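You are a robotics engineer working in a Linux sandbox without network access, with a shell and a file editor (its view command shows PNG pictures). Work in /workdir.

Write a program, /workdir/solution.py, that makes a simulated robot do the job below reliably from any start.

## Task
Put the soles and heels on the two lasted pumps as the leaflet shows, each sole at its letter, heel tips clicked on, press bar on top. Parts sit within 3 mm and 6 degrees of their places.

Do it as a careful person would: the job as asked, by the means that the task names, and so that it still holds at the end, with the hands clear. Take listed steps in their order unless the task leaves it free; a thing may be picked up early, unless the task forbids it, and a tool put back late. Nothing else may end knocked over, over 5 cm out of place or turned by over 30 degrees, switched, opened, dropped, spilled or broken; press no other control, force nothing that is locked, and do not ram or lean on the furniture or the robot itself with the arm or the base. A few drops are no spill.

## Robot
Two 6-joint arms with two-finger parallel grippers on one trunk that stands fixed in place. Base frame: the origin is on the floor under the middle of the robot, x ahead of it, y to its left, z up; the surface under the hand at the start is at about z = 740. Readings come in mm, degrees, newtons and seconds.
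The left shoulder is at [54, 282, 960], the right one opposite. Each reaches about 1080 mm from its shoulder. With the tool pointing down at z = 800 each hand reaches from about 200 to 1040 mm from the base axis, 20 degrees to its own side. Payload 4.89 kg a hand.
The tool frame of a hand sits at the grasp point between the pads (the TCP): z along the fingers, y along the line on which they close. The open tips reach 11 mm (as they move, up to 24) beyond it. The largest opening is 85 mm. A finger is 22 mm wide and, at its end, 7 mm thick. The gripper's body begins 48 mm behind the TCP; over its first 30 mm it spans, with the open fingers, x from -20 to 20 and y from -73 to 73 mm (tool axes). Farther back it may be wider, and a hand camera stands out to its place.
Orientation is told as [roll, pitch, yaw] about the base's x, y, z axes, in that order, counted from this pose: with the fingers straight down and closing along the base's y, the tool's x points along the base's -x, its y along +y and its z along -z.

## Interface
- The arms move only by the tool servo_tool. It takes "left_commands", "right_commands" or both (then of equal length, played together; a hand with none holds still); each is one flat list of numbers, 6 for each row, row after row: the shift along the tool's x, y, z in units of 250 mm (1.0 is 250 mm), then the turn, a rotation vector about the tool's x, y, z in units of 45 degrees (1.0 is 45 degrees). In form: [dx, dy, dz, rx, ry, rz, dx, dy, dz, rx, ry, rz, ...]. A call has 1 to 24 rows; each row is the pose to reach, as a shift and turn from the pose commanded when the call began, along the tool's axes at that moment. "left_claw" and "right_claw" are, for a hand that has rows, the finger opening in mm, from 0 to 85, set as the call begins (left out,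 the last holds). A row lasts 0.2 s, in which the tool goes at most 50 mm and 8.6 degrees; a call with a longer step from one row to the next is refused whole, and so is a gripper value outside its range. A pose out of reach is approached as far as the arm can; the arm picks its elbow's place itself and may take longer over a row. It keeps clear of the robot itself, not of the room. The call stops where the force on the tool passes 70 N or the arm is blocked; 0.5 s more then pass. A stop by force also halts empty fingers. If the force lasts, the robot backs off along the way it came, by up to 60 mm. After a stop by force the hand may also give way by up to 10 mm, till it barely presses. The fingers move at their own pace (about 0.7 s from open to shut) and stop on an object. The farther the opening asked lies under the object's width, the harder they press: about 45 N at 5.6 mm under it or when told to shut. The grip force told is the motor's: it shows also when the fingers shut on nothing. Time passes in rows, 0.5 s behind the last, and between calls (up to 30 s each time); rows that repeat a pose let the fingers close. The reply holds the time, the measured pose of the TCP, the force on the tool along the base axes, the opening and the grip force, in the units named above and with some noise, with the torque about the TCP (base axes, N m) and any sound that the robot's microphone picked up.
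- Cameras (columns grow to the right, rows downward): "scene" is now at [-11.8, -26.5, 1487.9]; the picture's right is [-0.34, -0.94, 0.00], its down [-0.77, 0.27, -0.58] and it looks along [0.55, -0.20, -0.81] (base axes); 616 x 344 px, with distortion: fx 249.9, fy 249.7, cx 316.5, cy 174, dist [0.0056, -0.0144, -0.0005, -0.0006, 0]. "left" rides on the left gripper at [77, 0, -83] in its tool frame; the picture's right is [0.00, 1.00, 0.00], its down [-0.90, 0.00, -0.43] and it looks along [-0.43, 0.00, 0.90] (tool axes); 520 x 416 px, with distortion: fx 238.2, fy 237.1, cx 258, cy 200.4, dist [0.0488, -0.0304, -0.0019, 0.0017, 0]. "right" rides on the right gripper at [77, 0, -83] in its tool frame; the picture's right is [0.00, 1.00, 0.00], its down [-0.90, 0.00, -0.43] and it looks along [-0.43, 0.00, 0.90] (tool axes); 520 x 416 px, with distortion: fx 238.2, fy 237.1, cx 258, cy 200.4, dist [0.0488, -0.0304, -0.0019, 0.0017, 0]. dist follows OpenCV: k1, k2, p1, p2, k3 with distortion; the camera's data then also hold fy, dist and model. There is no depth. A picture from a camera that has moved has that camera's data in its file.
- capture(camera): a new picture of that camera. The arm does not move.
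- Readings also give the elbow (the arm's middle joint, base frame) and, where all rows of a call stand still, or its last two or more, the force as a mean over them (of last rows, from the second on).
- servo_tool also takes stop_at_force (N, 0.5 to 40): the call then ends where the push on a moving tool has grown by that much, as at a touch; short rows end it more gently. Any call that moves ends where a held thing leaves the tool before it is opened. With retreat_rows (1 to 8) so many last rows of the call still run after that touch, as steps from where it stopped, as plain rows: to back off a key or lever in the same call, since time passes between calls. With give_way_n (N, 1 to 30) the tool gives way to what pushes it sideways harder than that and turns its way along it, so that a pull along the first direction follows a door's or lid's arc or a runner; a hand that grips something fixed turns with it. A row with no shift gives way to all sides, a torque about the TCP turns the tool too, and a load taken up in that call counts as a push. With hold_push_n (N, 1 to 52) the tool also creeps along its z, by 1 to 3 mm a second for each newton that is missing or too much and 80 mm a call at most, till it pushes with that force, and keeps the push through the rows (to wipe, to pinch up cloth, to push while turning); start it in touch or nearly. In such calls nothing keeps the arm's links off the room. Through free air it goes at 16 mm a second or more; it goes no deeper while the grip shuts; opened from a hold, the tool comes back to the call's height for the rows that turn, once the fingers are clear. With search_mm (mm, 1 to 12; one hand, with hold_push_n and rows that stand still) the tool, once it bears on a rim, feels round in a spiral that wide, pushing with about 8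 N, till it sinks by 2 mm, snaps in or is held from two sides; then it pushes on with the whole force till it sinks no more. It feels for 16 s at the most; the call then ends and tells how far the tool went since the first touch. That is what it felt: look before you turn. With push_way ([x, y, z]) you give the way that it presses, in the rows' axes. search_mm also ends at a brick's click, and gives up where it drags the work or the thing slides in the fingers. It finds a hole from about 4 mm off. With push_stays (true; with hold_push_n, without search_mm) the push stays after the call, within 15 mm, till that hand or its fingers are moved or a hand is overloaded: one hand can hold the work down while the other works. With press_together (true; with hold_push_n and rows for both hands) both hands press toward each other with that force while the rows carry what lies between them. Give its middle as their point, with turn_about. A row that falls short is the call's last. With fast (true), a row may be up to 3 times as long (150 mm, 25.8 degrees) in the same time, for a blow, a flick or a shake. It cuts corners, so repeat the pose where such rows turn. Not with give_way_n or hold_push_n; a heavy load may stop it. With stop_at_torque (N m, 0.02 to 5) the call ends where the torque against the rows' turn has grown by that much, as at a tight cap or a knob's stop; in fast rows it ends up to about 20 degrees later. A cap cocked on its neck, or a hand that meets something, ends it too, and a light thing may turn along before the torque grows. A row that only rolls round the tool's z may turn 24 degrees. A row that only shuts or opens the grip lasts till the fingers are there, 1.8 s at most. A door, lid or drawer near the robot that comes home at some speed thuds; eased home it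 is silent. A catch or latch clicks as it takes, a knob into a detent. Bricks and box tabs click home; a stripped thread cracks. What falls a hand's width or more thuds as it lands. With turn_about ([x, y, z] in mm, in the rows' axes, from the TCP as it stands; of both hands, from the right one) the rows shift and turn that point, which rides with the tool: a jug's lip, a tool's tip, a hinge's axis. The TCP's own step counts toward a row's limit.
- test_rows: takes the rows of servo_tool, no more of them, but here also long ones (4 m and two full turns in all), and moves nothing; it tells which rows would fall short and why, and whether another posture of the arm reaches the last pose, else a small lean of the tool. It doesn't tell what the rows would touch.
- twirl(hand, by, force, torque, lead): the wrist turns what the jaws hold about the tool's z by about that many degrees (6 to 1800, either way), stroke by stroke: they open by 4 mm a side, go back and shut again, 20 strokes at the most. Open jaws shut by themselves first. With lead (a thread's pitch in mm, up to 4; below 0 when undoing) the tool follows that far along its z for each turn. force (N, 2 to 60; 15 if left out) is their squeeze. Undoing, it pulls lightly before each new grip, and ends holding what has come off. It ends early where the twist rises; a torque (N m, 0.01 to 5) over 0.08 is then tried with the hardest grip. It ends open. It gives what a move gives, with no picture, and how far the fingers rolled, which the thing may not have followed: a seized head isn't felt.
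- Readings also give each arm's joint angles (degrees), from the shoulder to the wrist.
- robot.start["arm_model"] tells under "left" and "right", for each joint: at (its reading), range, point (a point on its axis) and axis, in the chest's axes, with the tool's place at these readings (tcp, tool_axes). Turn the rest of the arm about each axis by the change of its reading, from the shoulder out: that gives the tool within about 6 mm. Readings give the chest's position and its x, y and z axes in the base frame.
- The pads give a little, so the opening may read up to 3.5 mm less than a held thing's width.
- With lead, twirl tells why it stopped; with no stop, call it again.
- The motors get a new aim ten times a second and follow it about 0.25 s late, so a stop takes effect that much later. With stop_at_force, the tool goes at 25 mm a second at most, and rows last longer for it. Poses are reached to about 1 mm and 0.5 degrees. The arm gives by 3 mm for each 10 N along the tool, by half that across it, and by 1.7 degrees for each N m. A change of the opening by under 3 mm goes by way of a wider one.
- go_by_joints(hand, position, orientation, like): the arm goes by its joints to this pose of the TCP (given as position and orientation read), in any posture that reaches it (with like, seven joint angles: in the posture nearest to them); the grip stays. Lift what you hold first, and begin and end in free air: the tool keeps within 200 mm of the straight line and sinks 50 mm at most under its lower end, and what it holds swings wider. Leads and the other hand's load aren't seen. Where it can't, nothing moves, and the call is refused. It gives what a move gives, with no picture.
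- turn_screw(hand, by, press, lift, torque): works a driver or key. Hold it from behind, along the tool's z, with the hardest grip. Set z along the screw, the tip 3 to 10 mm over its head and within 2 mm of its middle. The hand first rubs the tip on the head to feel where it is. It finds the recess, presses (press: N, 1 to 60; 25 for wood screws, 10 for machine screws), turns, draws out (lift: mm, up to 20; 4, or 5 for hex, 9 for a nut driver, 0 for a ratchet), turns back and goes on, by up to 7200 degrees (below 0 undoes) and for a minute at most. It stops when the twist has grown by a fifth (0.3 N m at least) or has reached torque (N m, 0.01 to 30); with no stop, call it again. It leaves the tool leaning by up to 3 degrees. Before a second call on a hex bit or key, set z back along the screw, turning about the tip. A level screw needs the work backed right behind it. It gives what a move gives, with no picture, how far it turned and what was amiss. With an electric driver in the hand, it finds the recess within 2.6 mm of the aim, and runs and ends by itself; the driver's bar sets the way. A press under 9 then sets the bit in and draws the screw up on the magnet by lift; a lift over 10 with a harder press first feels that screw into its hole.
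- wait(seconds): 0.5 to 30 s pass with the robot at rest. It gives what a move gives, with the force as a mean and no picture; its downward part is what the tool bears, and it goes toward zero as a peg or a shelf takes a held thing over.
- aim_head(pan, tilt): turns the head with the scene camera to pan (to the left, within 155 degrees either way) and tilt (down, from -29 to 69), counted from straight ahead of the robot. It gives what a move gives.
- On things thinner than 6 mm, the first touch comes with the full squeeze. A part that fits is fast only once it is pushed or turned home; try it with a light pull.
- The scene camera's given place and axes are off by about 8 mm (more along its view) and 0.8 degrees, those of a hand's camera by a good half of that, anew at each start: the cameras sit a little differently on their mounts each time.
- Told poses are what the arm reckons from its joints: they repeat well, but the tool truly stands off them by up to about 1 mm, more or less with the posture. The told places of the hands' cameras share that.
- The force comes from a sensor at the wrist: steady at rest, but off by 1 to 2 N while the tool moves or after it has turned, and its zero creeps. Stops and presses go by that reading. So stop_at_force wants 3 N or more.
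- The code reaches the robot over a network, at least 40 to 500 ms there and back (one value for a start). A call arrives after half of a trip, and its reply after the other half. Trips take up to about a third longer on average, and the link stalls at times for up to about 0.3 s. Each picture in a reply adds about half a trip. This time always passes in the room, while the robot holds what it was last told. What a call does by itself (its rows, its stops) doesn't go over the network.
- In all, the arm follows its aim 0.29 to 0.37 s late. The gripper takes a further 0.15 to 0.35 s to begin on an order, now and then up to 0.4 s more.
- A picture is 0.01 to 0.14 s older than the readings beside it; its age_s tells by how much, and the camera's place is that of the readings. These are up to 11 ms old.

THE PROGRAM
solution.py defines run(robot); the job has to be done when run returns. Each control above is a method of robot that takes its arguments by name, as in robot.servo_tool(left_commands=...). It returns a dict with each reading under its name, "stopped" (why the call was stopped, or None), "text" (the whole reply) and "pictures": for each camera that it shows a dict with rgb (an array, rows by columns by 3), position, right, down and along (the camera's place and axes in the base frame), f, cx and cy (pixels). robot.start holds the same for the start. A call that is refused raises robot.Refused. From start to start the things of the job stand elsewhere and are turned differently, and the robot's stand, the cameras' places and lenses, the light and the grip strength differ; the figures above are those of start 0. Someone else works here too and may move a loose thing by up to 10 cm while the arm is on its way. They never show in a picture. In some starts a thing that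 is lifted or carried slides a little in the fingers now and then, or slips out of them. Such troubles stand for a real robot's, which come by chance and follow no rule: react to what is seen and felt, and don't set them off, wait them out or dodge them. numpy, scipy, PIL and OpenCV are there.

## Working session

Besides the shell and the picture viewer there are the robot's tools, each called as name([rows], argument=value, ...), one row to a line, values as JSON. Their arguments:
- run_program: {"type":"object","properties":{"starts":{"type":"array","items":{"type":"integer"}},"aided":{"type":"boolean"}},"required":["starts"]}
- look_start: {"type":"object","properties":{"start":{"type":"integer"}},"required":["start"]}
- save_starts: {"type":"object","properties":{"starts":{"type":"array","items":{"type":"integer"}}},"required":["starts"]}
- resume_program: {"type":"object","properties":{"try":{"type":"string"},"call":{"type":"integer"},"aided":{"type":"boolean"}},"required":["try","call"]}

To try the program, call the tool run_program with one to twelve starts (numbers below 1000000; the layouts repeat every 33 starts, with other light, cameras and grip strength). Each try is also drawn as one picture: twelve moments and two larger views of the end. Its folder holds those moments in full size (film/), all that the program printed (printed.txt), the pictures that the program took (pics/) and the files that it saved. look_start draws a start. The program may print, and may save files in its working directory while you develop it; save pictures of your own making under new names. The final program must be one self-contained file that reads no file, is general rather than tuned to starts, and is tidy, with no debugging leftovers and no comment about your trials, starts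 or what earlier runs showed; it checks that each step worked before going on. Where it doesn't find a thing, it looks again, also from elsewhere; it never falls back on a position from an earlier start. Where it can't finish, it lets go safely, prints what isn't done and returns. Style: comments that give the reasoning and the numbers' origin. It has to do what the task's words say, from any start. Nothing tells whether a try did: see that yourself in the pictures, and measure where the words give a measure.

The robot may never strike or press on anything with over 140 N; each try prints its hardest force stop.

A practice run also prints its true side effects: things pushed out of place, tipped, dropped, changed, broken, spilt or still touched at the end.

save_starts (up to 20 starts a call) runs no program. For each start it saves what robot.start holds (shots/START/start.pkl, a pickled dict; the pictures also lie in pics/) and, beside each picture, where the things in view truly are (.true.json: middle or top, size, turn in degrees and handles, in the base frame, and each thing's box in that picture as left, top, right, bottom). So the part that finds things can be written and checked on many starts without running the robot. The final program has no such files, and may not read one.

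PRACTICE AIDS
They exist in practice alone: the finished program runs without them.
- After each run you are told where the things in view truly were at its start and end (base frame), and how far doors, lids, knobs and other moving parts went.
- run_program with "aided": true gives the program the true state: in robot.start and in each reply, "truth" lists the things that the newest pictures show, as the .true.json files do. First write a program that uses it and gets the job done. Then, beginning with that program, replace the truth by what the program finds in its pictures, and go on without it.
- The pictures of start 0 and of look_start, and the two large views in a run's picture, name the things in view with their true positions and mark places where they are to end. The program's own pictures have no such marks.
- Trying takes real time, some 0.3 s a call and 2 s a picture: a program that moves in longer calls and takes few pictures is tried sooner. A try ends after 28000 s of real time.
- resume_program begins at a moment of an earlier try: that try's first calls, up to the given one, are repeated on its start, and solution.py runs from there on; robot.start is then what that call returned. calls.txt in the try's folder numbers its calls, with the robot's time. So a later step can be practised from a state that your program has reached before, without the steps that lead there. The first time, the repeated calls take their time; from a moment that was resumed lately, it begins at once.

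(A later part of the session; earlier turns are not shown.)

```bash
cd /workdir && cat src/d_vision.py src/e_scan.py
```

```text
# ------------------------------------------------------------------------------------------------
# The gripper's shape, in the tool frame
# ------------------------------------------------------------------------------------------------

def finger_reach(opening):
    """How far the tips stand beyond the TCP: they swing on 57.5 mm links (checked by touch)."""
    return np.sqrt(57.5 ** 2 - (opening / 2 - 5.5) ** 2) - 32.8


def gripper_blocks(opening):
    """Pads, finger backs, links and palm: each a half width in x and a convex outline in (y, z)."""
    y, z = opening / 2, finger_reach(opening)
    elbow = np.array([63 + 0.11 * opening, -64 - 0.33 * opening])
    half = [(11, [(y, z), (y + 7.5, z), (y + 7.5, z - 38), (y, z - 38)]),
            (9, [(y + 7, z - 7), (y + 13.5, z - 7), (y + 14, z - 38), (y + 7, z - 38)]),
            (15, [(y + 2, z - 37), (y + 32, z - 45), elbow, elbow - [22, 8]]),
            (19.5, [(y + 1, z - 39), (y + 14, z - 39), (20, -82), (6, -82)]),
            (19.5, [(0, -48), (16, -48), (43, -85), (0, -100)])]
    return [(x, np.array(outline, float) * [side, 1]) for x, outline in half for side in (1, -1)]


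def block_points(half_width, outline, spacing):
    rim = np.vstack([np.linspace(a, b, int(np.ceil(np.linalg.norm(b - a) / spacing)), endpoint=False)
                     for a, b in zip(outline, np.roll(outline, -1, 0))])
    across = np.linspace(-half_width, half_width, int(np.ceil(2 * half_width / spacing)) + 1)
    return np.c_[np.repeat(across, len(rim)), np.tile(rim, (len(across), 1))]


@functools.lru_cache(64)
def finger_points(opening):
    return np.vstack([block_points(*block, 7.6) for block in gripper_blocks(opening)[:4]])


@functools.lru_cache(64)
def body_points(opening):
    """Links, palm, the camera, and the box on the gripper's back."""
    camera = block_points(19, rectangle(-21, 21, -113, -83), 21) + [82, 0, 0]
    box = block_points(13, rectangle(-17, 17, -123, -85), 26) + [-44, 0, 0]
    return np.vstack([block_points(*block, 15) for block in gripper_blocks(opening)[4:6]]
                     + [block_points(*block, 20) for block in gripper_blocks(opening)[6:]] + [camera, box])


# ------------------------------------------------------------------------------------------------
# Pictures, and fitting a shape's edges to them
# ------------------------------------------------------------------------------------------------

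# A hand camera's nominal right, down and along axes and place, in the tool frame.
MOUNT = np.array([[0, -0.90259, -0.43051, 76.75], [1, 0, 0, 0], [0, -0.43051, 0.90259, -83.0], [0, 0, 0, 1]])
# The middle of what it sees beside the fingers, and the turns of the tool that aim this downward.
GAZE = unit([-0.25, 0, 1])
VIEWS = np.array([turn([slant * np.cos(bearing), slant * np.sin(bearing), 0]) @ turn([180, 0, 0])
                  @ turn([0, 0, roll]) @ turn(swing(GAZE, UP))
                  for slant in range(0, 51, 10) for bearing in np.radians(range(0, 360 if slant else 1, 30))
                  for roll in range(0, 360, 30)])
# Brightness and two colour differences. Shadows change mostly the first, so colour counts for more.
OPPONENT = np.float32([[0.3, 0.55, 0.15], [1, -1, 0], [0.45, 0.45, -0.9]])
# Colours as measured against the bench's green, which takes out light and colour cast:
# log(red / green), log(blue / green), their scatter, and the range of log(brightness).
COLOURS = {"green": (0, 0, 0.05, 0.06, -2, 1), "steel": (0.19, 0.13, 0.06, 0.06, -0.45, 2),
           "black": (0.22, 0.12, 0.06, 0.07, -2, -0.6), "cork": (0.52, -0.35, 0.04, 0.05, -0.7, 0.4),
           "leather": (0.44, -0.25, 0.05, 0.05, -0.5, 2), "board": (0.4, -0.23, 0.08, 0.08, -0.9, 2),
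           "maroon": (1.1, 0.37, 0.3, 0.15, -2.5, -0.3), "brass": (0.39, -0.62, 0.07, 0.17, -0.9, 2),
           "pine": (0.29, -0.08, 0.06, 0.07, -0.6, 2), "yellow": (0.42, -0.6, 0.08, 0.22, -0.7, 2)}


def sample(image, pixels):
    return cv2.remap(image, np.float32(pixels), None, cv2.INTER_LINEAR)


class Picture:
    def __init__(self, data, hand=None):
        self.rgb, self.hand = data["rgb"], hand
        self.lens = (data["f"], data.get("fy", data["f"]), data["cx"], data["cy"], *data.get("dist", [0] * 5)[:4])
        self.told = shift(data["position"])
        left, _, right = np.linalg.svd(np.array([data["right"], data["down"], data["along"]], float).T)
        self.told[:3, :3] = left @ right
        self.free = np.ones(self.rgb.shape[:2], np.uint8)
        if hand:
            # The camera's axes are told more finely than the tool's, but its place has an offset
            # of its own, so that is taken from the tool's reading.
            self.tool = self.told @ inverse(MOUNT)
            self.tool[:3, 3] = hand.pose[:3, 3]
            self.told = shift(-hand.offset) @ self.tool @ MOUNT
            self.opening = hand.opening
            self.mask_gripper()
            some = self.rgb[::4, ::4].reshape(-1, 3) + 2.0
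            bench = (some[:, 1] > np.maximum(1.06 * some[:, 0], 1.02 * some[:, 2])) & (np.abs(some[:, 1] - 145) < 95)
            if bench.mean() > 0.05:
                hand.greens.append(np.median(some[bench], 0))
        self.opponent = self.rgb.astype(np.float32) @ OPPONENT.T

    @property
    def pose(self):
        return shift(self.hand.offset) @ self.told @ self.hand.mount_error if self.hand else self.told

    def project(self, points, pose=None):
        pose = self.pose if pose is None else pose
        c = (points - pose[:3, 3]) @ pose[:3, :3]
        depth = np.maximum(c[..., 2], 1.0)
        x, y = c[..., 0] / depth, c[..., 1] / depth
        fx, fy, cx, cy, k1, k2, p1, p2 = self.lens
        r2 = x * x + y * y
        fade = np.minimum(1, 2.2 / (r2 + 1e-9))  # the lens model folds back beyond the corners
        radial = 1 + r2 * fade * (k1 + k2 * r2 * fade)
        return np.stack([cx + fx * (x * radial + fade * (2 * p1 * x * y + p2 * (r2 + 2 * x * x))),
                         cy + fy * (y * radial + fade * (2 * p2 * x * y + p1 * (r2 + 2 * y * y)))], -1)

    def blot(self, mask, points, margin=2):
        """Clear the picture of the points' convex hull, as far as it is before the camera, from a mask."""
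        depth = (points - self.pose[:3, 3]) @ self.pose[:3, 2] - 10
        front, back = depth > 0, depth <= 0
        if not front.any():
            return
        share = (depth[front, None] / (depth[front, None] - depth[back]))[..., None]
        cuts = points[front, None] * (1 - share) + points[back] * share
        hull = cv2.convexHull(np.int32(self.project(np.vstack([points[front], *cuts])) + 0.5))
        cv2.fillConvexPoly(mask, hull, 0)
        cv2.polylines(mask, [hull], True, 0, 2 * margin + 1)

    def mask_gripper(self):
        self.free[:] = 0
        self.free[5:-5, 5:-5] = 1
        tool = shift(self.hand.offset) @ self.told @ inverse(MOUNT)
        for block in gripper_blocks(self.opening):
            self.blot(self.free, apply(tool, block_points(*block, 40)), 4)

    def past_shoes(self, jig, jig_pose):
        """The mask of where the bench can be seen past the gripper, the shoes and the leaflet."""
        mask = self.free.copy()
        for shoe in jig.shoes:
            x = shoe.outline[:, 0]
            for low, high in ((-30, 42), (42, 90), (90, 220)):
                part = shoe.outline[(x >= low) & (x <= high)]
                under = np.maximum(shoe.bottom(part[:, 0]), shoe.top(part[:, 0]) - 45)
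                self.blot(mask, apply(jig_pose, np.vstack([np.c_[part, shoe.top(part[:, 0])], np.c_[part, under]])))
        self.blot(mask, apply(jig_pose, [(x, y, z) for x, z in ((250, 22), (250, 40), (410, 22), (410, 325))
                                         for y in (-222, 222)]))
        return mask

    def likeness(self, colour):
        """How much each pixel is of that colour, from 0 to 1."""
        if colour == "line":
            blue = np.log(cv2.GaussianBlur(np.float32(self.rgb[..., 2]), (0, 0), 0.8) + 10)
            ridge = cv2.morphologyEx(blue, cv2.MORPH_TOPHAT, cv2.getStructuringElement(cv2.MORPH_ELLIPSE, (7, 7)))
            return cv2.dilate(ridge ** 3 / (ridge ** 3 + 0.1 ** 3), np.ones((3, 3)))
        redness, blueness, red_scatter, blue_scatter, darkest, lightest = COLOURS[colour]
        bench = np.float32(np.median(self.hand.greens, 0))
        red, green, blue = np.moveaxis(np.log((cv2.GaussianBlur(self.rgb, (0, 0), 0.6) + np.float32(2)) / bench), 2, 0)
        # In glare red and green run into their limit; blue is the last to do so.
        limit = np.log(252 / bench)
        due_green = np.minimum(blue - blueness, limit[1])
        due_red = np.minimum(blue - blueness + redness, limit[0])
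        off = (((red - green - due_red + due_green) / red_scatter) ** 2 + ((green - due_green) / blue_scatter) ** 2
               + ((green - np.clip(green, darkest, lightest)) / 0.1) ** 2)
        return 1 / (1 + (off / 3) ** 2)

    def shows(self, pixels, mask=None):
        mask = self.free if mask is None else mask
        i = np.clip(pixels + 0.5, 0, np.array(mask.shape[::-1]) - 1).astype(int)
        return mask[i[..., 1], i[..., 0]] > 0

    def find_edges(self, edges, pose, reach, mask=None):
        """Look up to `reach` pixels to each side of the edge samples that ought to show.

        Gives those samples' points, where the edges are, their normals, and how clear they are.
        """
        camera = self.pose
        points = apply(pose, edges[:, 0])
        pixels = self.project(points, camera)
        along = unit(self.project(apply(pose, edges[:, 0] + edges[:, 1]), camera) - pixels)
        normal = along[:, ::-1] * [-1, 1]
        wall = np.abs(np.sum((self.project(apply(pose, edges[:, 0] + edges[:, 4]), camera) - pixels) * normal, 1))
        eye = unit(camera[:3, 3] - points) @ pose[:3, :3]
        face, side = np.sum(eye * edges[:, 2], 1), np.sum(eye * edges[:, 3], 1)
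        inner = np.sum(edges[:, 2] * edges[:, 4], 1) > 0
        seen = np.where(inner, (face > 0.2) & (side > 0), (face > 0.2) | (side > 0.1)) & self.shows(pixels, mask)
        # A side wall under 3.5 pixels high blurs into one edge, somewhere between its two rims.
        merged = (side > 0) & (wall < 3.5)
        trust = np.where(merged, 0.5 / (1 + wall ** 2), 1.0)
        points, pixels, along, normal, trust = (a[seen] for a in (edges[:, 0], pixels, along, normal, trust))
        if not len(points):
            return points, pixels, normal, trust, trust
        steps = np.arange(-reach - 3, reach + 3.1, 0.5)
        line = pixels[:, None] + steps[:, None] * normal[:, None]
        profile = sum(cv2.remap(self.opponent, np.float32(line + k * along[:, None]), None, cv2.INTER_CUBIC,
                                borderMode=cv2.BORDER_REPLICATE) for k in (-0.8, 0.8))
        slope = np.linalg.norm(ndimage.gaussian_filter1d(profile, 1.4, axis=1, order=1), axis=2)[:, 5:-5]
        before, here, after = slope[:, :-2], slope[:, 1:-1], slope[:, 2:]
        steps = steps[6:-6]
        merit = ((here > before) & (here >= after) & self.shows(line[:, 6:-6], mask)) * here / (here + 12)
        merit = merit * np.exp(-1.1 * (steps / reach) ** 2)
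        best = np.arange(len(points)), merit.argmax(1)
        before, here, after = before[best], here[best], after[best]
        offset = steps[best[1]] + np.clip(0.25 * (before - after) / np.minimum(before - 2 * here + after, -1e-6), -1, 1)
        clear = (merit[best] > 0) * here ** 2 / (here ** 2 + 3.5 ** 2)  # grain is about 1.5 levels a pixel
        return points, pixels + offset[:, None] * normal, normal, trust, clear


def nudged(pose, step, centre):
    """The pose shifted along and turned about its own axes, the turn about a point of its own."""
    return pose @ shift(step[:3]) @ turn(step[3:], centre)


def solve(errors, guess, spread, weight, scale):
    """One robust Gauss-Newton step; the unknowns are expected within `spread` of zero."""
    error = errors(guess)
    slopes = np.array([(errors(guess + 1e-3 * e) - error) / 1e-3 for e in np.eye(len(guess))]).T
    step = np.zeros(len(guess))
    for round_ in range(5):
        width = scale * (2 if round_ == 0 else 1)
        w = weight / (1 + ((error + slopes @ step) / width) ** 2) ** 2
        step = -np.linalg.solve(slopes.T @ (slopes * w[:, None]) + np.diag(spread ** -2.0),
                                slopes.T @ (w * error) + guess * spread ** -2.0)
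    return guess + step, error + slopes @ step


def fit(kind, pose, pictures, reaches=(4, 2.5, 1.5, 1.5), spread=(10, 10, 10, 10, 10, 10), masks=None):
    """Refine a pose. Also gives the share of the edges in view that lie on an edge of the pictures."""
    step, support = np.zeros(6), 0.0
    cameras = [picture.pose for picture in pictures]
    for reach in reaches:
        now = nudged(pose, step, kind.centre)
        found = [picture.find_edges(kind.edges, now, reach, mask)
                 for picture, mask in zip(pictures, masks or [None] * len(pictures))]

        def errors(x):
            moved = nudged(pose, x, kind.centre)
            return np.concatenate([np.sum((picture.project(apply(moved, f[0]), camera) - f[1]) * f[2], 1)
                                   for picture, camera, f in zip(pictures, cameras, found)])

        trust, clear = (np.concatenate([f[k] for f in found]) for k in (3, 4))
        if trust.sum() < 10:
            return pose, 0.0
        step, error = solve(errors, step, np.array(spread, float), trust * clear, reach / 2.5)
        support = float(np.sum(trust * clear * (np.abs(error) < 0.8)) / trust.sum())
    return nudged(pose, step, kind.centre), support


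def support(edges, pose, pictures, masks=None):
    """The share of the edges in view that lie on an edge of the pictures."""
    on_edge = in_view = 0.0
    for picture, mask in zip(pictures, masks or [None] * len(pictures)):
        points, pixels, normal, trust, clear = picture.find_edges(edges, pose, 1.5, mask)
        error = np.sum((picture.project(apply(pose, points)) - pixels) * normal, 1)
        on_edge += np.sum(trust * clear * (np.abs(error) < 0.8))
        in_view += trust.sum()
    return on_edge / max(in_view, 1)


def spot_jig(picture, jig, guess, reach, step):
    """Search for the maroon shoes with their pale grooves and pockets. Gives the pose and its score."""
    red, green, blue = np.moveaxis(picture.rgb + np.float32(3), 2, 0)
    maroon = cv2.GaussianBlur(np.float32((red > 1.55 * green) & (blue > 0.9 * green) & (red > 30)), (0, 0), 1)
    layers = np.dstack([maroon, 1 - maroon, np.ones_like(maroon)]) * picture.free[..., None]
    for headings in ((-8, -4, 0, 4, 8), (-2, -1, 0, 1, 2)):
        moves = np.mgrid[-reach:reach + 0.1:step, -reach:reach + 0.1:step, 0:1].reshape(3, -1).T
        trials = []
        for heading in headings:
            pose = guess @ turn([0, 0, heading], jig.centre)
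            on, off = (sample(layers, picture.project(apply(pose, p) + moves[:, None])).mean(1)
                       for p in (jig.maroon, jig.pale))
            merit = on[:, 0] / np.maximum(on[:, 2], 0.8) * off[:, 1] / np.maximum(off[:, 2], 0.8)
            trials.append((shift(moves[merit.argmax()]) @ pose, merit.max()))
        guess, score = max(trials, key=lambda trial: trial[1])
        reach, step = step, step / 4
    return guess, score


def calibrate(hand, pictures, jig, guess):
    """Find how the hand's camera sits on its mount, from views of the jig with the wrist turned.

    Gives the jig's pose as this arm reckons it, and the edges' support.
    """
    spotted = [(picture, *spot_jig(picture, jig, guess, 48, 4)) for picture in pictures]
    views = [(picture, pose) for picture, pose, score in spotted if score > 0.6]
    if len(views) < 2:
        return guess, 0.0
    # Mount: twice the stated scatter. Jig: anywhere near, but flat on the bench.
    spread = np.array([6, 6, 6, 1, 1, 1, 20, 20, 0.7, 0.1, 0.1, 3], float)
    guess, step = views[0][1], np.zeros(12)
    for reach in (6, 5, 4, 2.5, 1.5, 1.5):
        found = []
        for picture, pose in views:
            high = jig.edges[:, 0, 2] > -50
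            found += [(picture, picture.find_edges(jig.edges[high], pose, reach)),
                      (picture, picture.find_edges(jig.edges[~high], pose, reach, picture.past_shoes(jig, pose)))]

        def errors(x):
            mount, moved = shift(x[:3]) @ turn(x[3:6]), nudged(guess, x[6:], jig.centre)
            return np.concatenate([np.sum((p.project(apply(moved, f[0]), p.told @ mount) - f[1]) * f[2], 1)
                                   for p, f in found])

        trust, clear = (np.concatenate([f[k] for _, f in found]) for k in (3, 4))
        for scale in (20, 6, 2) if reach == 6 else (reach / 2.5,):
            step, error = solve(errors, step, spread, trust * clear, scale)
        hand.mount_error = shift(step[:3]) @ turn(step[3:6])
        views = [(picture, nudged(guess, step[6:], jig.centre)) for picture in pictures]
    return views[0][1], float(np.sum(trust * clear * (np.abs(error) < 0.8)) / trust.sum())


# ------------------------------------------------------------------------------------------------
# Finding things on the bench
# ------------------------------------------------------------------------------------------------

class Scan:
    """Edges and colours of several pictures, thrown onto level planes over a part of the bench.

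    A real edge falls on the same spot from every view in the plane of its own height, so a shape
    is looked for by summing along its rim through these planes.
    """
    CELL, LAYER, LAYERS = 2.0, 6.0, 10

    def __init__(self, place, pictures, low, high, kinds, floor=BENCH):
        self.pictures, self.floor = pictures, floor
        self.colours = ["green"] + sorted({guise.colour for kind in kinds for guise in kind.guises})
        self.masks = [picture.past_shoes(place.jig, place.jig_pose) if floor == BENCH else picture.free
                      for picture in pictures]
        self.corner = np.r_[low[:2], floor + 3]
        self.steps = np.array([self.CELL, self.CELL, self.LAYER])
        self.size = np.r_[np.ceil(np.subtract(high[:2], low[:2]) / self.CELL), self.LAYERS].astype(int)
        self.grid = np.float32(np.moveaxis(np.indices(self.size[:2]), 0, -1) * self.CELL + self.corner[:2])
        self.volume = np.zeros((self.LAYERS, 2 + len(self.colours), *self.size[:2]), np.float32)
        self.seen = np.zeros((self.LAYERS, 1, *self.size[:2]), np.float32)
        for picture, mask in zip(pictures, self.masks):
            self.add(picture, mask)
        self.indoors = place.jig.room_distance(apply(inverse(place.jig_pose), np.insert(self.grid, 2, BENCH, -1))) > 2
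        self.volume *= self.indoors / (self.seen + 0.01)

    def add(self, picture, mask):
        eye = picture.pose[:3, 3]
        height = eye[2] - BENCH
        first, last = (np.clip((eye[:2] + side * 1.4 * height - self.corner[:2]) / self.CELL, 0, self.size[:2])
                       .astype(int) for side in (-1, 1))
        if np.any(last - first < 5):
            return
        window = np.s_[first[0]:last[0], first[1]:last[1]]
        smooth = cv2.GaussianBlur(picture.opponent, (0, 0), 170 / height)
        likenesses = [picture.likeness(colour) for colour in self.colours]
        steep = np.float32((300 / height) / (1 + np.sum((self.grid[window] - eye[:2]) ** 2, -1) / height ** 2) ** 3)
        for layer in range(self.LAYERS):
            pixels = np.float32(picture.project(np.insert(self.grid[window], 2, self.corner[2] + layer * self.LAYER, -1)))
            plan = sample(smooth, pixels)
            dx, dy = (cv2.Sobel(plan, cv2.CV_32F, *order, scale=1 / 8) for order in ((0, 1), (1, 0)))
            # Twice the edge's angle, so that it doesn't matter which side is the lighter one.
            doubled = [product @ np.ones(3, np.float32) for product in (dx * dx - dy * dy, 2 * dx * dy)]
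            strongest = cv2.dilate(np.hypot(*doubled), np.ones((3, 3))) + 3.5 ** 2
            weight = sample(np.float32(mask), pixels) * steep
            self.seen[layer, 0][window] += weight
            for k, channel in enumerate([d / strongest for d in doubled] + [sample(c, pixels) for c in likenesses]):
                self.volume[layer, k][window] += weight * channel

    def score(self, kind, poses):
        """How well each pose's rim lies on edges and its face on the kind's colour."""
        def read(channel, points):
            cells = (apply_each(poses, points) - self.corner) / self.steps
            return ndimage.map_coordinates(self.volume[:, channel], np.moveaxis(cells, -1, 0)[[2, 0, 1]],
                                           order=1, mode="nearest")

        edges = np.vstack([thinned(kind.rim, 48), thinned(kind.marks, 12)])
        along = apply_each(poses, edges[:, 1]) - poses[:, None, :3, 3]
        doubled = 2 * np.arctan2(along[..., 0], -along[..., 1])
        on_edges = np.mean(read(0, edges[:, 0]) * np.cos(doubled) + read(1, edges[:, 0]) * np.sin(doubled), 1)
        return on_edges * (0.4 + 0.6 * read(2 + self.colours.index(kind.colour), thinned(kind.face, 24)).mean(1))

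    def sweep(self, kind):
        """Try every place, heading and rest in 4 mm steps. Gives scores with poses, the best first."""
        bins = np.arange(8) * np.pi / 4
        pad = int(1.5 * kind.radius / 4) + 2
        maps = [[cv2.dilate(np.maximum(layer[0] * np.float32(np.cos(a)) + layer[1] * np.float32(np.sin(a)), 0),
                            np.ones((3, 3))) for a in bins] + [layer[2 + self.colours.index(kind.colour)]]
                for layer in self.volume]
        maps = np.pad(np.int16(np.array(maps)[..., ::2, ::2] * 500), [(0, 0), (0, 0), (pad, pad), (pad, pad)])
        rows, columns = np.array(maps.shape[2:]) - 2 * pad

        def mean(points, channels):
            total = np.zeros((rows, columns), np.int16)
            cells = np.round((points - [0, 0, 3]) / [4, 4, self.LAYER]).astype(int) + [pad, pad, 0]
            for (i, j, layer), channel in zip(cells.tolist(), channels):
                total += maps[min(max(layer, 0), self.LAYERS - 1), channel, i:i + rows, j:j + columns]
            return total * np.float32(0.002 / len(points))

        rim, face, found = thinned(kind.rim, 28), thinned(kind.face, 12), []
        for rest, lowest in itertools.product(kind.rests, (0,) if kind.colour == "board" else (0, 7, 14)):
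            for heading in np.linspace(0, 360, int(kind.radius * 1.2), endpoint=False):
                pose = flat([0, 0, lowest - apply(rest, kind.skin)[:, 2].min()], heading) @ rest
                pose[:2, 3] -= apply(pose, kind.centre)[:2]
                along = rim[:, 1] @ pose[:2, :3].T
                points, ways = apply(pose, rim[:, 0]), np.arctan2(along[:, 0], -along[:, 1]) * 8 / np.pi
                ways = np.round(ways).astype(int) % 8
                # Both sides have to match, or any straight edge would get half the score.
                scores = np.sqrt(mean(points[:14], ways[:14]) * mean(points[14:], ways[14:]))
                scores *= 0.4 + 0.6 * mean(apply(pose, face), itertools.repeat(8))
                for _ in range(2):
                    _, best, _, (j, i) = cv2.minMaxLoc(scores)
                    found.append((best, shift(*self.corner[:2] + [4 * i, 4 * j], self.floor) @ pose))
                    cv2.circle(scores, (j, i), 6, 0, -1)
        return sorted(found, key=lambda item: -item[0])

    def polish(self, kind, pose):
        """Climb to the best score nearby, with ever smaller random changes of all six coordinates."""
        random = np.random.default_rng(0)
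        half = (kind.body.high - kind.body.low) / 2
        usual = np.r_[2, 2, 3, np.degrees([2.5 / half[1], 3.5 / half[0], 2.5 / half[0]])]
        if kind.colour == "board":
            usual[2:5] = 0
        for size in (1.3, 1, 1, 0.7, 0.5, 0.35, 0.25):
            steps = random.normal(size=(120, 6)) * usual * size * (random.random((120, 6)) < 0.6)
            steps[0] = 0
            poses = np.tile(np.eye(4), (len(steps), 1, 1))
            poses[:, :3, :3] = Rotation.from_rotvec(steps[:, 3:], degrees=True).as_matrix()
            poses[:, :3, 3] = steps[:, :3] + kind.centre - poses[:, :3, :3] @ kind.centre
            poses = pose @ poses
            poses[:, 2, 3] = np.maximum(poses[:, 2, 3], self.floor - (poses[:, 2, :3] @ kind.skin.T).min(1))
            scores = self.score(kind, poses)
            pose = poses[scores.argmax()]
        return scores.max(), pose

    def verify(self, kind, pose):
        """Fit the shape to the pictures that show it best, and rate it by edges, marks and colour."""
        face = apply(pose, kind.face)
        ratings = [picture.shows(picture.project(face), mask).mean() * unit(picture.pose[:3, 3] - face[0])[2]
                   / np.linalg.norm(picture.pose[:3, 3] - face[0]) for picture, mask in zip(self.pictures, self.masks)]
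        best = [i for i in np.argsort(ratings)[::-1][:5] if ratings[i] >= 0.3 * max(ratings)]
        pictures, masks = [self.pictures[i] for i in best], [self.masks[i] for i in best]
        spread = (10, 10, 0.5, 0.1, 0.1, 10) if kind.colour == "board" else (10,) * 6
        pose, merit = fit(kind, pose, pictures, (3, 2, 1.5, 1.5), spread, masks)
        if len(kind.marks):
            merit *= 0.6 + 0.4 * min(support(kind.marks, pose, pictures, masks) / 0.7, 1)
        cells = np.clip(np.round((apply(pose, kind.face) - self.corner) / self.steps), 0, self.size - 1).astype(int)
        colour = self.volume[cells[:, 2], 2 + self.colours.index(kind.colour), cells[:, 0], cells[:, 1]].mean()
        return Thing(kind, pose, merit * min(0.3 + colour, 1))

    def candidates(self, kind, places=4):
        return sorted((thing for guise in kind.guises for thing in self.sightings(guise, places)),
                      key=lambda thing: -thing.merit)

    def sightings(self, kind, places):
        """The likeliest few places of the kind, each with its rival ways of lying there."""
        groups = []
        for score, pose in self.sweep(kind):
            if score < 0.25:
                break
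            group = next((g for g in groups if gap(g[0][1], pose, kind.centre)[0] < 0.6 * kind.radius), None)
            if group is None and len(groups) < places:
                groups.append([(score, pose)])
            elif group and len(group) < 8 and score > 0.75 * group[0][0]:
                apart = np.array([np.abs(apply(p - pose, kind.skin)).max() for _, p in group])
                if apart.min() > 9 and np.sum(apart < 0.5 * kind.radius) < 3:
                    group.append((score, pose))
        found = []
        for group in groups:
            rivals = [self.polish(kind, pose) for _, pose in group]
            enough = max(0.15, 0.75 * max(score for score, _ in rivals))
            found += [self.verify(kind, pose) for score, pose in rivals if score >= enough]
        return found

    def clutter(self, known):
        """Whatever else hides the bench from all views, as boxes as high as it could be."""
        hidden = (self.volume[:, 2] < 0.15) & (self.seen[:, 0] > 0.3) & self.indoors
        for thing in known:
            hidden &= thing.kind.body.across(apply(inverse(thing.pose), np.insert(self.grid, 2, thing.centre[2], -1))) > 10
        count, labels = cv2.connectedComponents(cv2.morphologyEx(np.uint8(hidden[0]), cv2.MORPH_OPEN, np.ones((7, 7))))
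        heights, found = np.cumprod(hidden, 0).sum(0) * self.LAYER, []
        for cells in (labels == k for k in range(1, count)):
            middle, size, heading = cv2.minAreaRect(self.grid[cells])
            height = np.percentile(heights[cells], 80)
            outline = rectangle(-0.5, 0.5, -0.5, 0.5) * np.add(size, 4)
            box = Slab(outline, 0, height + 6 if height < self.LAYERS * self.LAYER else 110)
            found.append(Thing(Kind("clutter", None, [box], spacing=20), flat([*middle, BENCH], heading)))
        return found
```

```bash
cd /workdir && cat src/f_arm.py src/g_world.py src/h_look.py
```

```text
# ------------------------------------------------------------------------------------------------
# The arms
# ------------------------------------------------------------------------------------------------

DOWN = np.diag([-1.0, 1.0, -1.0, 1.0])  # the tool at orientation [0, 0, 0]
# Link lengths, from the arm model that the robot tells.
UPPER_ARM, FOREARM, WRIST_SIDE, WRIST_LINK, WRIST_TO_TCP = 425.0, 392.0, 134.0, 100.0, 242.0
ROLL_LIMIT = 168.0  # the last joint ends at 175


class Hand:
    """One arm: what it was told, what it reads, and where its links stand for a pose of the tool."""

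    def __init__(self, robot, name):
        self.robot, self.name = robot, name
        self.side = 1 if name == "left" else -1
        self.base = np.add(robot.start["chest position"], robot.start["arm_model"][name]["point"][0])
        self.mount_error = np.eye(4)
        self.offset = np.zeros(3)  # makes this arm's reckoning agree with the other's
        self.greens = []  # the bench's colour in each of this camera's pictures
        self.load = np.zeros((0, 3))  # points of what it holds
        self.read(robot.start)
        self.aim, self.claw = self.pose, 85.0

    def read(self, reply):
        self.reply = reply
        self.pose = shift(np.add(reply[self.name + "_position"], self.offset))
        self.pose[:3, :3] = (Rotation.from_euler("xyz", reply[self.name + "_orientation"], degrees=True).as_matrix()
                             @ DOWN[:3, :3])
        self.opening = float(reply[self.name + "_grip_width"])
        self.force = np.array(reply[self.name + "_wrist_force"], float)

    def correct(self, offset):
        self.offset = self.offset + offset
        self.pose, self.aim = shift(offset) @ self.pose, shift(offset) @ self.aim

    def look(self):
        return Picture(self.robot.capture(camera=self.name)["pictures"][self.name], self)

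    def play(self, poses, claw=None, **options):
        """Run through the poses, a row each. Gives the reason if that was stopped."""
        if claw is not None:
            self.claw = float(np.clip(claw, 0, 85))
            options[self.name + "_claw"] = self.claw
        for first in range(0, len(poses), 24):
            rows = [inverse(self.aim) @ pose for pose in poses[first:first + 24]]
            numbers = np.concatenate([np.r_[row[:3, 3] / 250, rotation_vector(row) / 45] for row in rows])
            self.read(self.robot.servo_tool(**{self.name + "_commands": numbers.tolist()}, **options))
            options.pop(self.name + "_claw", None)
            if self.reply["stopped"]:
                self.aim = self.pose
                return self.reply["stopped"]
            self.aim = self.aim @ rows[-1]
        return None

    def regain(self):
        """Bring what the arm is told back to where it stands."""
        self.play(self.line(self.pose))

    def line(self, goal, step=40.0, twist=8.0):
        """Rows along the straight way to the goal."""
        distance, degrees = gap(self.aim, goal)
        count = int(max(1, np.ceil(distance / step), np.ceil(degrees / twist)))
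        way = inverse(self.aim) @ goal
        return [self.aim @ shift(way[:3, 3] * k / count) @ turn(rotation_vector(way) * k / count)
                for k in range(1, count + 1)]

    def wrist_axes(self, position, pointing):
        """The wrist's centre, the normal of the arm's plane, and the last but one joint's axis."""
        wrist = position - WRIST_TO_TCP * pointing - self.base
        out = np.maximum(np.hypot(wrist[..., 0], wrist[..., 1]), WRIST_SIDE + 1)
        bearing = np.arctan2(wrist[..., 1], wrist[..., 0]) + self.side * np.arcsin(WRIST_SIDE / out)
        normal = np.stack([-np.sin(bearing), np.cos(bearing), 0 * bearing], -1)
        return wrist, normal, unit(np.cross(pointing, normal))

    def posture(self, poses):
        """For poses of the tool: balls that hold the links, the last joint's angle, and reachability."""
        position, pointing = poses[..., :3, 3], poses[..., :3, 2]
        wrist, normal, axis = self.wrist_axes(position, pointing)
        knuckle = wrist - WRIST_LINK * axis
        end = knuckle + self.side * 127 * normal  # of the forearm
        ahead = np.cross(normal, UP)
        out = np.sum(end * ahead, -1)
        span = np.hypot(out, end[..., 2])
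        raised = np.arctan2(end[..., 2], out) + np.arccos(np.clip(
            (UPPER_ARM ** 2 + span ** 2 - FOREARM ** 2) / (2 * UPPER_ARM * span), -1, 1))
        elbow = UPPER_ARM * (np.cos(raised)[..., None] * ahead + np.sin(raised)[..., None] * UP)
        roll = np.degrees(np.arctan2(np.sum(poses[..., :3, 1] * axis, -1), -np.sum(poses[..., :3, 0] * axis, -1)))
        # Neither stretched nor folded up, and away from the wrist's singular posture.
        within = ((span < 805) & (span > 215) & (out > 130) & (np.abs(roll) < ROLL_LIMIT)
                  & (np.abs(np.sum(pointing * normal, -1)) < 0.9))
        balls = np.stack([elbow, (elbow + end) / 2, end, knuckle, wrist, wrist + 60 * pointing,
                          wrist + 115 * pointing], -2) + self.base
        return balls, roll, within

    BALL_RADII = np.array([70, 45, 60, 60, 60, 44, 46.0])

    def with_roll(self, position, pointing, roll):
        """The tool pose that has this angle of the last joint."""
        pointing = unit(pointing)
        axis = self.wrist_axes(np.asarray(position, float), pointing)[2]
        pose = shift(position)
        pose[:3, :3] = np.c_[-axis, np.cross(axis, pointing), pointing]
        return pose @ turn([0, 0, roll])

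    def sweep(self, start, goal, step=45.0):
        """Rows from one pose to another, turning the way round that the last joint allows."""
        rolls = self.posture(np.array([start, goal]))[1]
        count = int(max(1, gap(start, goal)[0] / step + 1, abs(rolls[1] - rolls[0]) / 10))
        while True:
            poses = [self.with_roll(start[:3, 3] * (1 - t) + goal[:3, 3] * t, start[:3, 2] * (1 - t) + goal[:3, 2] * t,
                                    rolls[0] * (1 - t) + rolls[1] * t) for t in np.linspace(0, 1, count + 1)]
            widest = max(gap(a, b)[1] for a, b in zip(poses, poses[1:]))
            if widest < 8.3:
                return poses[1:]
            count = int(count * widest / 8.2) + 1


# ------------------------------------------------------------------------------------------------
# The workplace: what stands where, and how the hands get about in it
# ------------------------------------------------------------------------------------------------

class Setback(Exception):
    """A step did not work out; the caller looks again and tries anew."""


class Workplace:
    def __init__(self, robot):
        self.robot = robot
        self.hands = [Hand(robot, "right"), Hand(robot, "left")]
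        self.jig, self.jig_pose = Jig(), None
        self.things = []
        self.phantoms = []      # sightings that a closer look did not bear out
        self.failed_grips = []
        self.random = np.random.default_rng(0)

    def other(self, hand):
        return self.hands[hand is self.hands[0]]

    def distance(self, points, without=None, reach=30):
        """Distance of points from everything known; exact up to `reach`."""
        shape, points = points.shape[:-1], points.reshape(-1, 3)
        local = apply(inverse(self.jig_pose), points)
        out = np.minimum(self.jig.room_distance(local), points[:, 2] - BENCH)
        low = np.flatnonzero(local[:, 2] < POST_TOP + 10 + reach)
        if len(low):
            points, local = points[low], local[low]
            near = (np.abs(local[:, 0] - 95) < 125 + reach) & (np.abs(local[:, 1]) < 120 + reach)
            out[low[near]] = np.minimum(out[low[near]], self.jig.distance(local[near]))
            first, last = points.min(0) - reach, points.max(0) + reach
            for thing in self.things:
                if thing is not without and np.all(thing.low < last) and np.all(thing.high > first):
                    near = thing.encloses(points, reach)
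                    if near.any():
                        out[low[near]] = np.minimum(out[low[near]], thing.distance(points[near], reach))
        return out.reshape(shape)

    def arm_room(self, hand, poses):
        """How much room the links have, beyond 10 mm for the roughness of their model."""
        balls, _, within = hand.posture(poses)
        other = self.other(hand)
        parked = self.rest_pose(other)
        others = np.vstack([other.posture(parked)[0], apply(parked, [0, 0, -60])])
        apart = np.linalg.norm(balls[..., None, :] - others, axis=-1) - np.r_[other.BALL_RADII + 30, 130]
        room = np.minimum(self.distance(balls, reach=90), apart.min(-1)) - hand.BALL_RADII - 10
        return np.where(within, room.min(-1), -100.0)

    def room(self, poses, points, without=None):
        """For each pose of the tool, how much room these points of it have."""
        return self.distance(apply_each(poses, points), without).min(1)

    def clearance(self, hand, poses):
        poses = np.reshape(poses, (-1, 4, 4))
        points = np.vstack([finger_points(hand.opening)[::2], body_points(hand.opening), hand.load])
        return np.minimum(self.arm_room(hand, poses), self.room(poses, points))

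    def route(self, hand, goal):
        """Rows to the goal: straight if that is clear, else over higher stations nearer to the robot."""
        ends = np.array([hand.aim, goal])
        at_ends = self.clearance(hand, ends)
        middle = np.array([450.0, self.jig_pose[1, 3] / 2 + hand.side * 170, 1080.0])

        def station(pose, height, pull):
            position = np.r_[pose[:2, 3], max(pose[2, 3], height)] * (1 - pull) + middle * pull
            return hand.with_roll(position, pose[:3, 2] * (1 - pull) - UP * pull, hand.posture(pose)[1])

        choices = [(0, 0), (880, 0), (970, 0), (880, 0.25), (1020, 0.1), (900, 0.6), (0, 1)]
        best = -np.inf, None
        for i, j in sorted(itertools.product(range(len(choices)), repeat=2), key=sum):
            stations = [hand.aim, station(hand.aim, *choices[i]), station(goal, *choices[j]), goal]
            legs = [leg for leg in zip(stations, stations[1:]) if max(gap(*leg)) > 0.01]
            poses = np.array([goal] + [pose for leg in legs for pose in hand.sweep(*leg, step=22)])
            away = np.linalg.norm(poses[:, None, :3, 3] - ends[:, :3, 3], axis=-1)
            wanted = np.minimum((at_ends - 2 + 0.1 * away).min(1), 15)
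            spare = (self.clearance(hand, poses) - wanted).min()
            if spare > best[0]:
                best = spare, legs
            if spare >= 0:
                break
        if best[0] < -8:
            raise Setback("no clear way for the %s hand" % hand.name)
        return [pose for leg in best[1] for pose in hand.sweep(*leg)]

    def move(self, hand, goal, claw=None):
        stopped = hand.play(self.route(hand, goal) + [goal], claw)
        if stopped or max(gap(hand.pose, goal)) > 5:
            hand.regain()
            raise Setback("the %s hand did not get there: %s" % (hand.name, stopped or "it fell short"))

    def rest_pose(self, hand):
        """Out of the other hand's way and, on the right, with the wrist well off the wall."""
        y = 480 if hand.side > 0 else max(-520, self.jig_pose[1, 3] - 220)
        return shift(380, y, 1120) @ DOWN

    def use(self, hand):
        other = self.other(hand)
        if gap(other.aim, self.rest_pose(other))[0] > 40:
            self.move(other, self.rest_pose(other))

    def viewpoint(self, hand, points, distance, used=(), slant=20, roll=None, margin=15):
        """The best pose of the tool for seeing the points, and what speaks against it.

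        The view should be no more than `slant` off the vertical, and 35 degrees from those in `used`.
        """
        target = points.mean(0)
        stretch = np.repeat([1.0, 1.25, 1.6, 2.1], len(VIEWS))
        poses = np.tile(VIEWS, (4, 1, 1))
        back = -poses[:, :3, :3] @ GAZE
        eyes = target + back * stretch[:, None] * distance
        poses[:, :3, 3] = eyes - poses[:, :3, :3] @ MOUNT[:3, 3]
        fit_for_use = self.arm_room(hand, poses) > margin
        poses, back, eyes, stretch = (a[fit_for_use] for a in (poses, back, eyes, stretch))
        points = thinned(points, 10)
        seen = np.einsum("npi,nij->npj", points - eyes[:, None], poses[:, :3, :3] @ MOUNT[:3, :3])
        across, down = np.abs(seen[..., 0]) / seen[..., 2], seen[..., 1] / seen[..., 2]
        shown = (across < 0.95) & (down > -0.75) & (down < np.where(across < 0.25, 0.6, 0.2))  # past the fingers
        rays = points[:, None] + unit(eyes[:, None] - points)[:, :, None] * np.arange(30, 180, 18)[:, None]
        rays = apply(inverse(self.jig_pose), rays)
        shown &= np.minimum(self.jig.distance(rays), self.jig.room_distance(rays)).min(-1) > 0
        cost = (np.maximum(np.degrees(np.arccos(np.clip(back[:, 2], -1, 1))) - slant, 0) + 50 * (stretch - 1)
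                + 100 * (1 - shown.mean(1)))
        rolls = hand.posture(poses)[1]
        cost += 0.05 * np.abs(rolls - hand.posture(hand.aim)[1]) if roll is None else 0.5 * np.abs(rolls - roll)
        for picture in used:
            apart = np.degrees(np.arccos(np.clip(back @ unit(picture.pose[:3, 3] - target), -1, 1)))
            cost += 1.5 * np.maximum(35 - apart, 0)
        for i in np.argsort(cost)[:150]:
            if self.clearance(hand, poses[i])[0] > margin:
                return poses[i], cost[i]
        return None, np.inf

    def view(self, hand, points, distance, **wishes):
        pose = self.viewpoint(hand, points, distance, **wishes)[0]
        if pose is None:
            raise Setback("the %s hand can't get a view" % hand.name)
        self.use(hand)
        self.move(hand, pose)
        if hand.claw < 85:
            hand.play([hand.aim], 85)
        return hand.look()


# ------------------------------------------------------------------------------------------------
# Looking for the jig and the parts
# ------------------------------------------------------------------------------------------------

class Lookout(Workplace):
    def find_jig(self):
        """Find the jig roughly with the head's camera, then exactly, and the cameras' mounts with it."""
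        picture = self.robot.start["pictures"]["scene"]
        for pan in (-20, 0, -40, 25, None):
            self.jig_pose, score = spot_jig(Picture(picture), self.jig, shift(600, 0, BENCH + SEAT), 560, 8)
            if score > 0.45:
                break
            if pan is None:
                raise Setback("the jig is not to be seen")
            for hand in self.hands:  # an arm may be in the way
                hand.play(hand.sweep(hand.aim, shift(380, hand.side * 380, 1130) @ DOWN))
            self.robot.aim_head(pan=pan, tilt=50)
            picture = self.robot.capture(camera="scene")["pictures"]["scene"]
        for hand in self.hands:
            pictures, first = [], hand is self.hands[0]
            # The jig has to show in different parts of the picture and with the wrist turned,
            # or a shifted or turned camera can't be told from a shifted or turned jig.
            for x, y, roll in ((-110, 0, -100), (0, 130, 0), (0, -130, 0), (-110, 0, 80), (0, 0, 160), (0, 0, 0)):
                with contextlib.suppress(Setback):
                    pictures.append(self.view(hand, apply(self.jig_pose, self.jig.pale + [x, y, 0]), 200,
                                              roll=roll, slant=10, margin=40 if first else 15))
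            pose, share = calibrate(hand, pictures, self.jig, self.jig_pose)
            if share < 0.5:
                raise Setback("the %s camera doesn't show the jig" % hand.name)
            if first:
                self.jig_pose = pose
            hand.correct(apply(self.jig_pose, self.jig.centre) - apply(pose, self.jig.centre))

    def loose(self, kind):
        return [thing for thing in self.things if thing.kind is kind and not thing.fitted]

    def nearer_hand(self, points, distance):
        return min(self.hands, key=lambda hand: self.viewpoint(hand, points, distance, slant=0)[1]
                   + 0.02 * np.linalg.norm(points.mean(0) - hand.base) + 3 * hand.side)

    def take_stock(self, scan, kinds, least=0.35):
        """Enter the scan's best sightings, as many as there are parts and no two in one place."""
        wanted = [kind for kind in kinds if sum(thing.kind is kind for thing in self.things) < STOCK[kind]]
        for new in sorted((thing for kind in wanted for thing in scan.candidates(kind)), key=lambda t: -t.merit):
            if (new.merit > least and sum(thing.kind is new.kind for thing in self.things) < STOCK[new.kind]
                    and not any(new.overlaps(thing) for thing in self.things if thing.kind in STOCK)
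                    and not any(new.overlaps(thing) for thing in self.phantoms if new.merit < 0.65)):
                self.things.append(new)

    def survey(self):
        """Look over the whole bench, each time from somewhat different places."""
        patch = np.array([[x, y, -SEAT] for x in (-130, 0, 130) for y in (-200, 0, 200)])
        scatter = 50 if self.things else 0
        pictures = []
        for hand in self.hands[::-1]:
            for x, y in ((-170, 120), (40, 120), (250, 150), (250, 350), (40, 350), (-170, 350)):
                aim = np.r_[[x, hand.side * y] + self.random.uniform(-scatter, scatter, 2), 0]
                with contextlib.suppress(Setback):
                    pictures.append(self.view(hand, apply(self.jig_pose, patch + aim), 330 - scatter, slant=10))
        scan = Scan(self, pictures, self.jig_pose[:2, 3] - [390, 490], self.jig_pose[:2, 3] + [420, 640],
                    [*STOCK, *BOARDS.values()])
        self.things = [thing for thing in self.things if thing.fitted] + [Thing(PLATE, self.jig_pose)]
        for side, board in BOARDS.items():
            self.things += [thing for thing in scan.candidates(board, 2)
                            if side * (thing.centre - self.jig_pose[:3, 3])[1] > 0][:1]
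        self.take_stock(scan, STOCK)
        self.things += scan.clutter(self.things)

    def look_around(self, point, floors=(BENCH,)):
        """Look anew at all that lies near a point: as far as a thing may have been moved, and more."""
        ring = np.c_[circle(*point[:2], 130, 8), np.full(8, floors[0])]
        hand, pictures = self.nearer_hand(ring, 290), []
        for _ in range(3):
            pictures.append(self.view(hand, ring, 290, used=pictures))
        self.things = [thing for thing in self.things if thing.kind not in STOCK or thing.fitted
                       or np.linalg.norm((thing.centre - point)[:2]) > 140]
        for floor in floors:
            self.take_stock(Scan(self, pictures, point - 250, point + 250, STOCK, floor), STOCK, 0.5)

    def look_closely(self, hand, thing, views=2):
        """The part as close views show it, or None where it isn't there."""
        kind, pictures = thing.kind, []
        floor = BENCH if thing.centre[2] < BENCH + 60 else thing.low[2] - 3
        while True:
            pictures.append(self.view(hand, apply(thing.pose, kind.rim[:, 0]), 150 + 0.6 * kind.radius, used=pictures))
            if len(pictures) < views:
                continue
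            scan = Scan(self, pictures, thing.centre - kind.radius - 40, thing.centre + kind.radius + 40, [kind], floor)
            found = [new for new in scan.candidates(kind, 2) + [scan.verify(thing.guise, thing.pose)]
                     if not any(new.overlaps(old) for old in self.things if old.kind is kind and old is not thing)]
            best = max(found, key=lambda new: new.merit, default=None)
            if best and best.merit > (0.65 if len(pictures) == views else 0.55):
                return best
            if len(pictures) > views:
                return None
```

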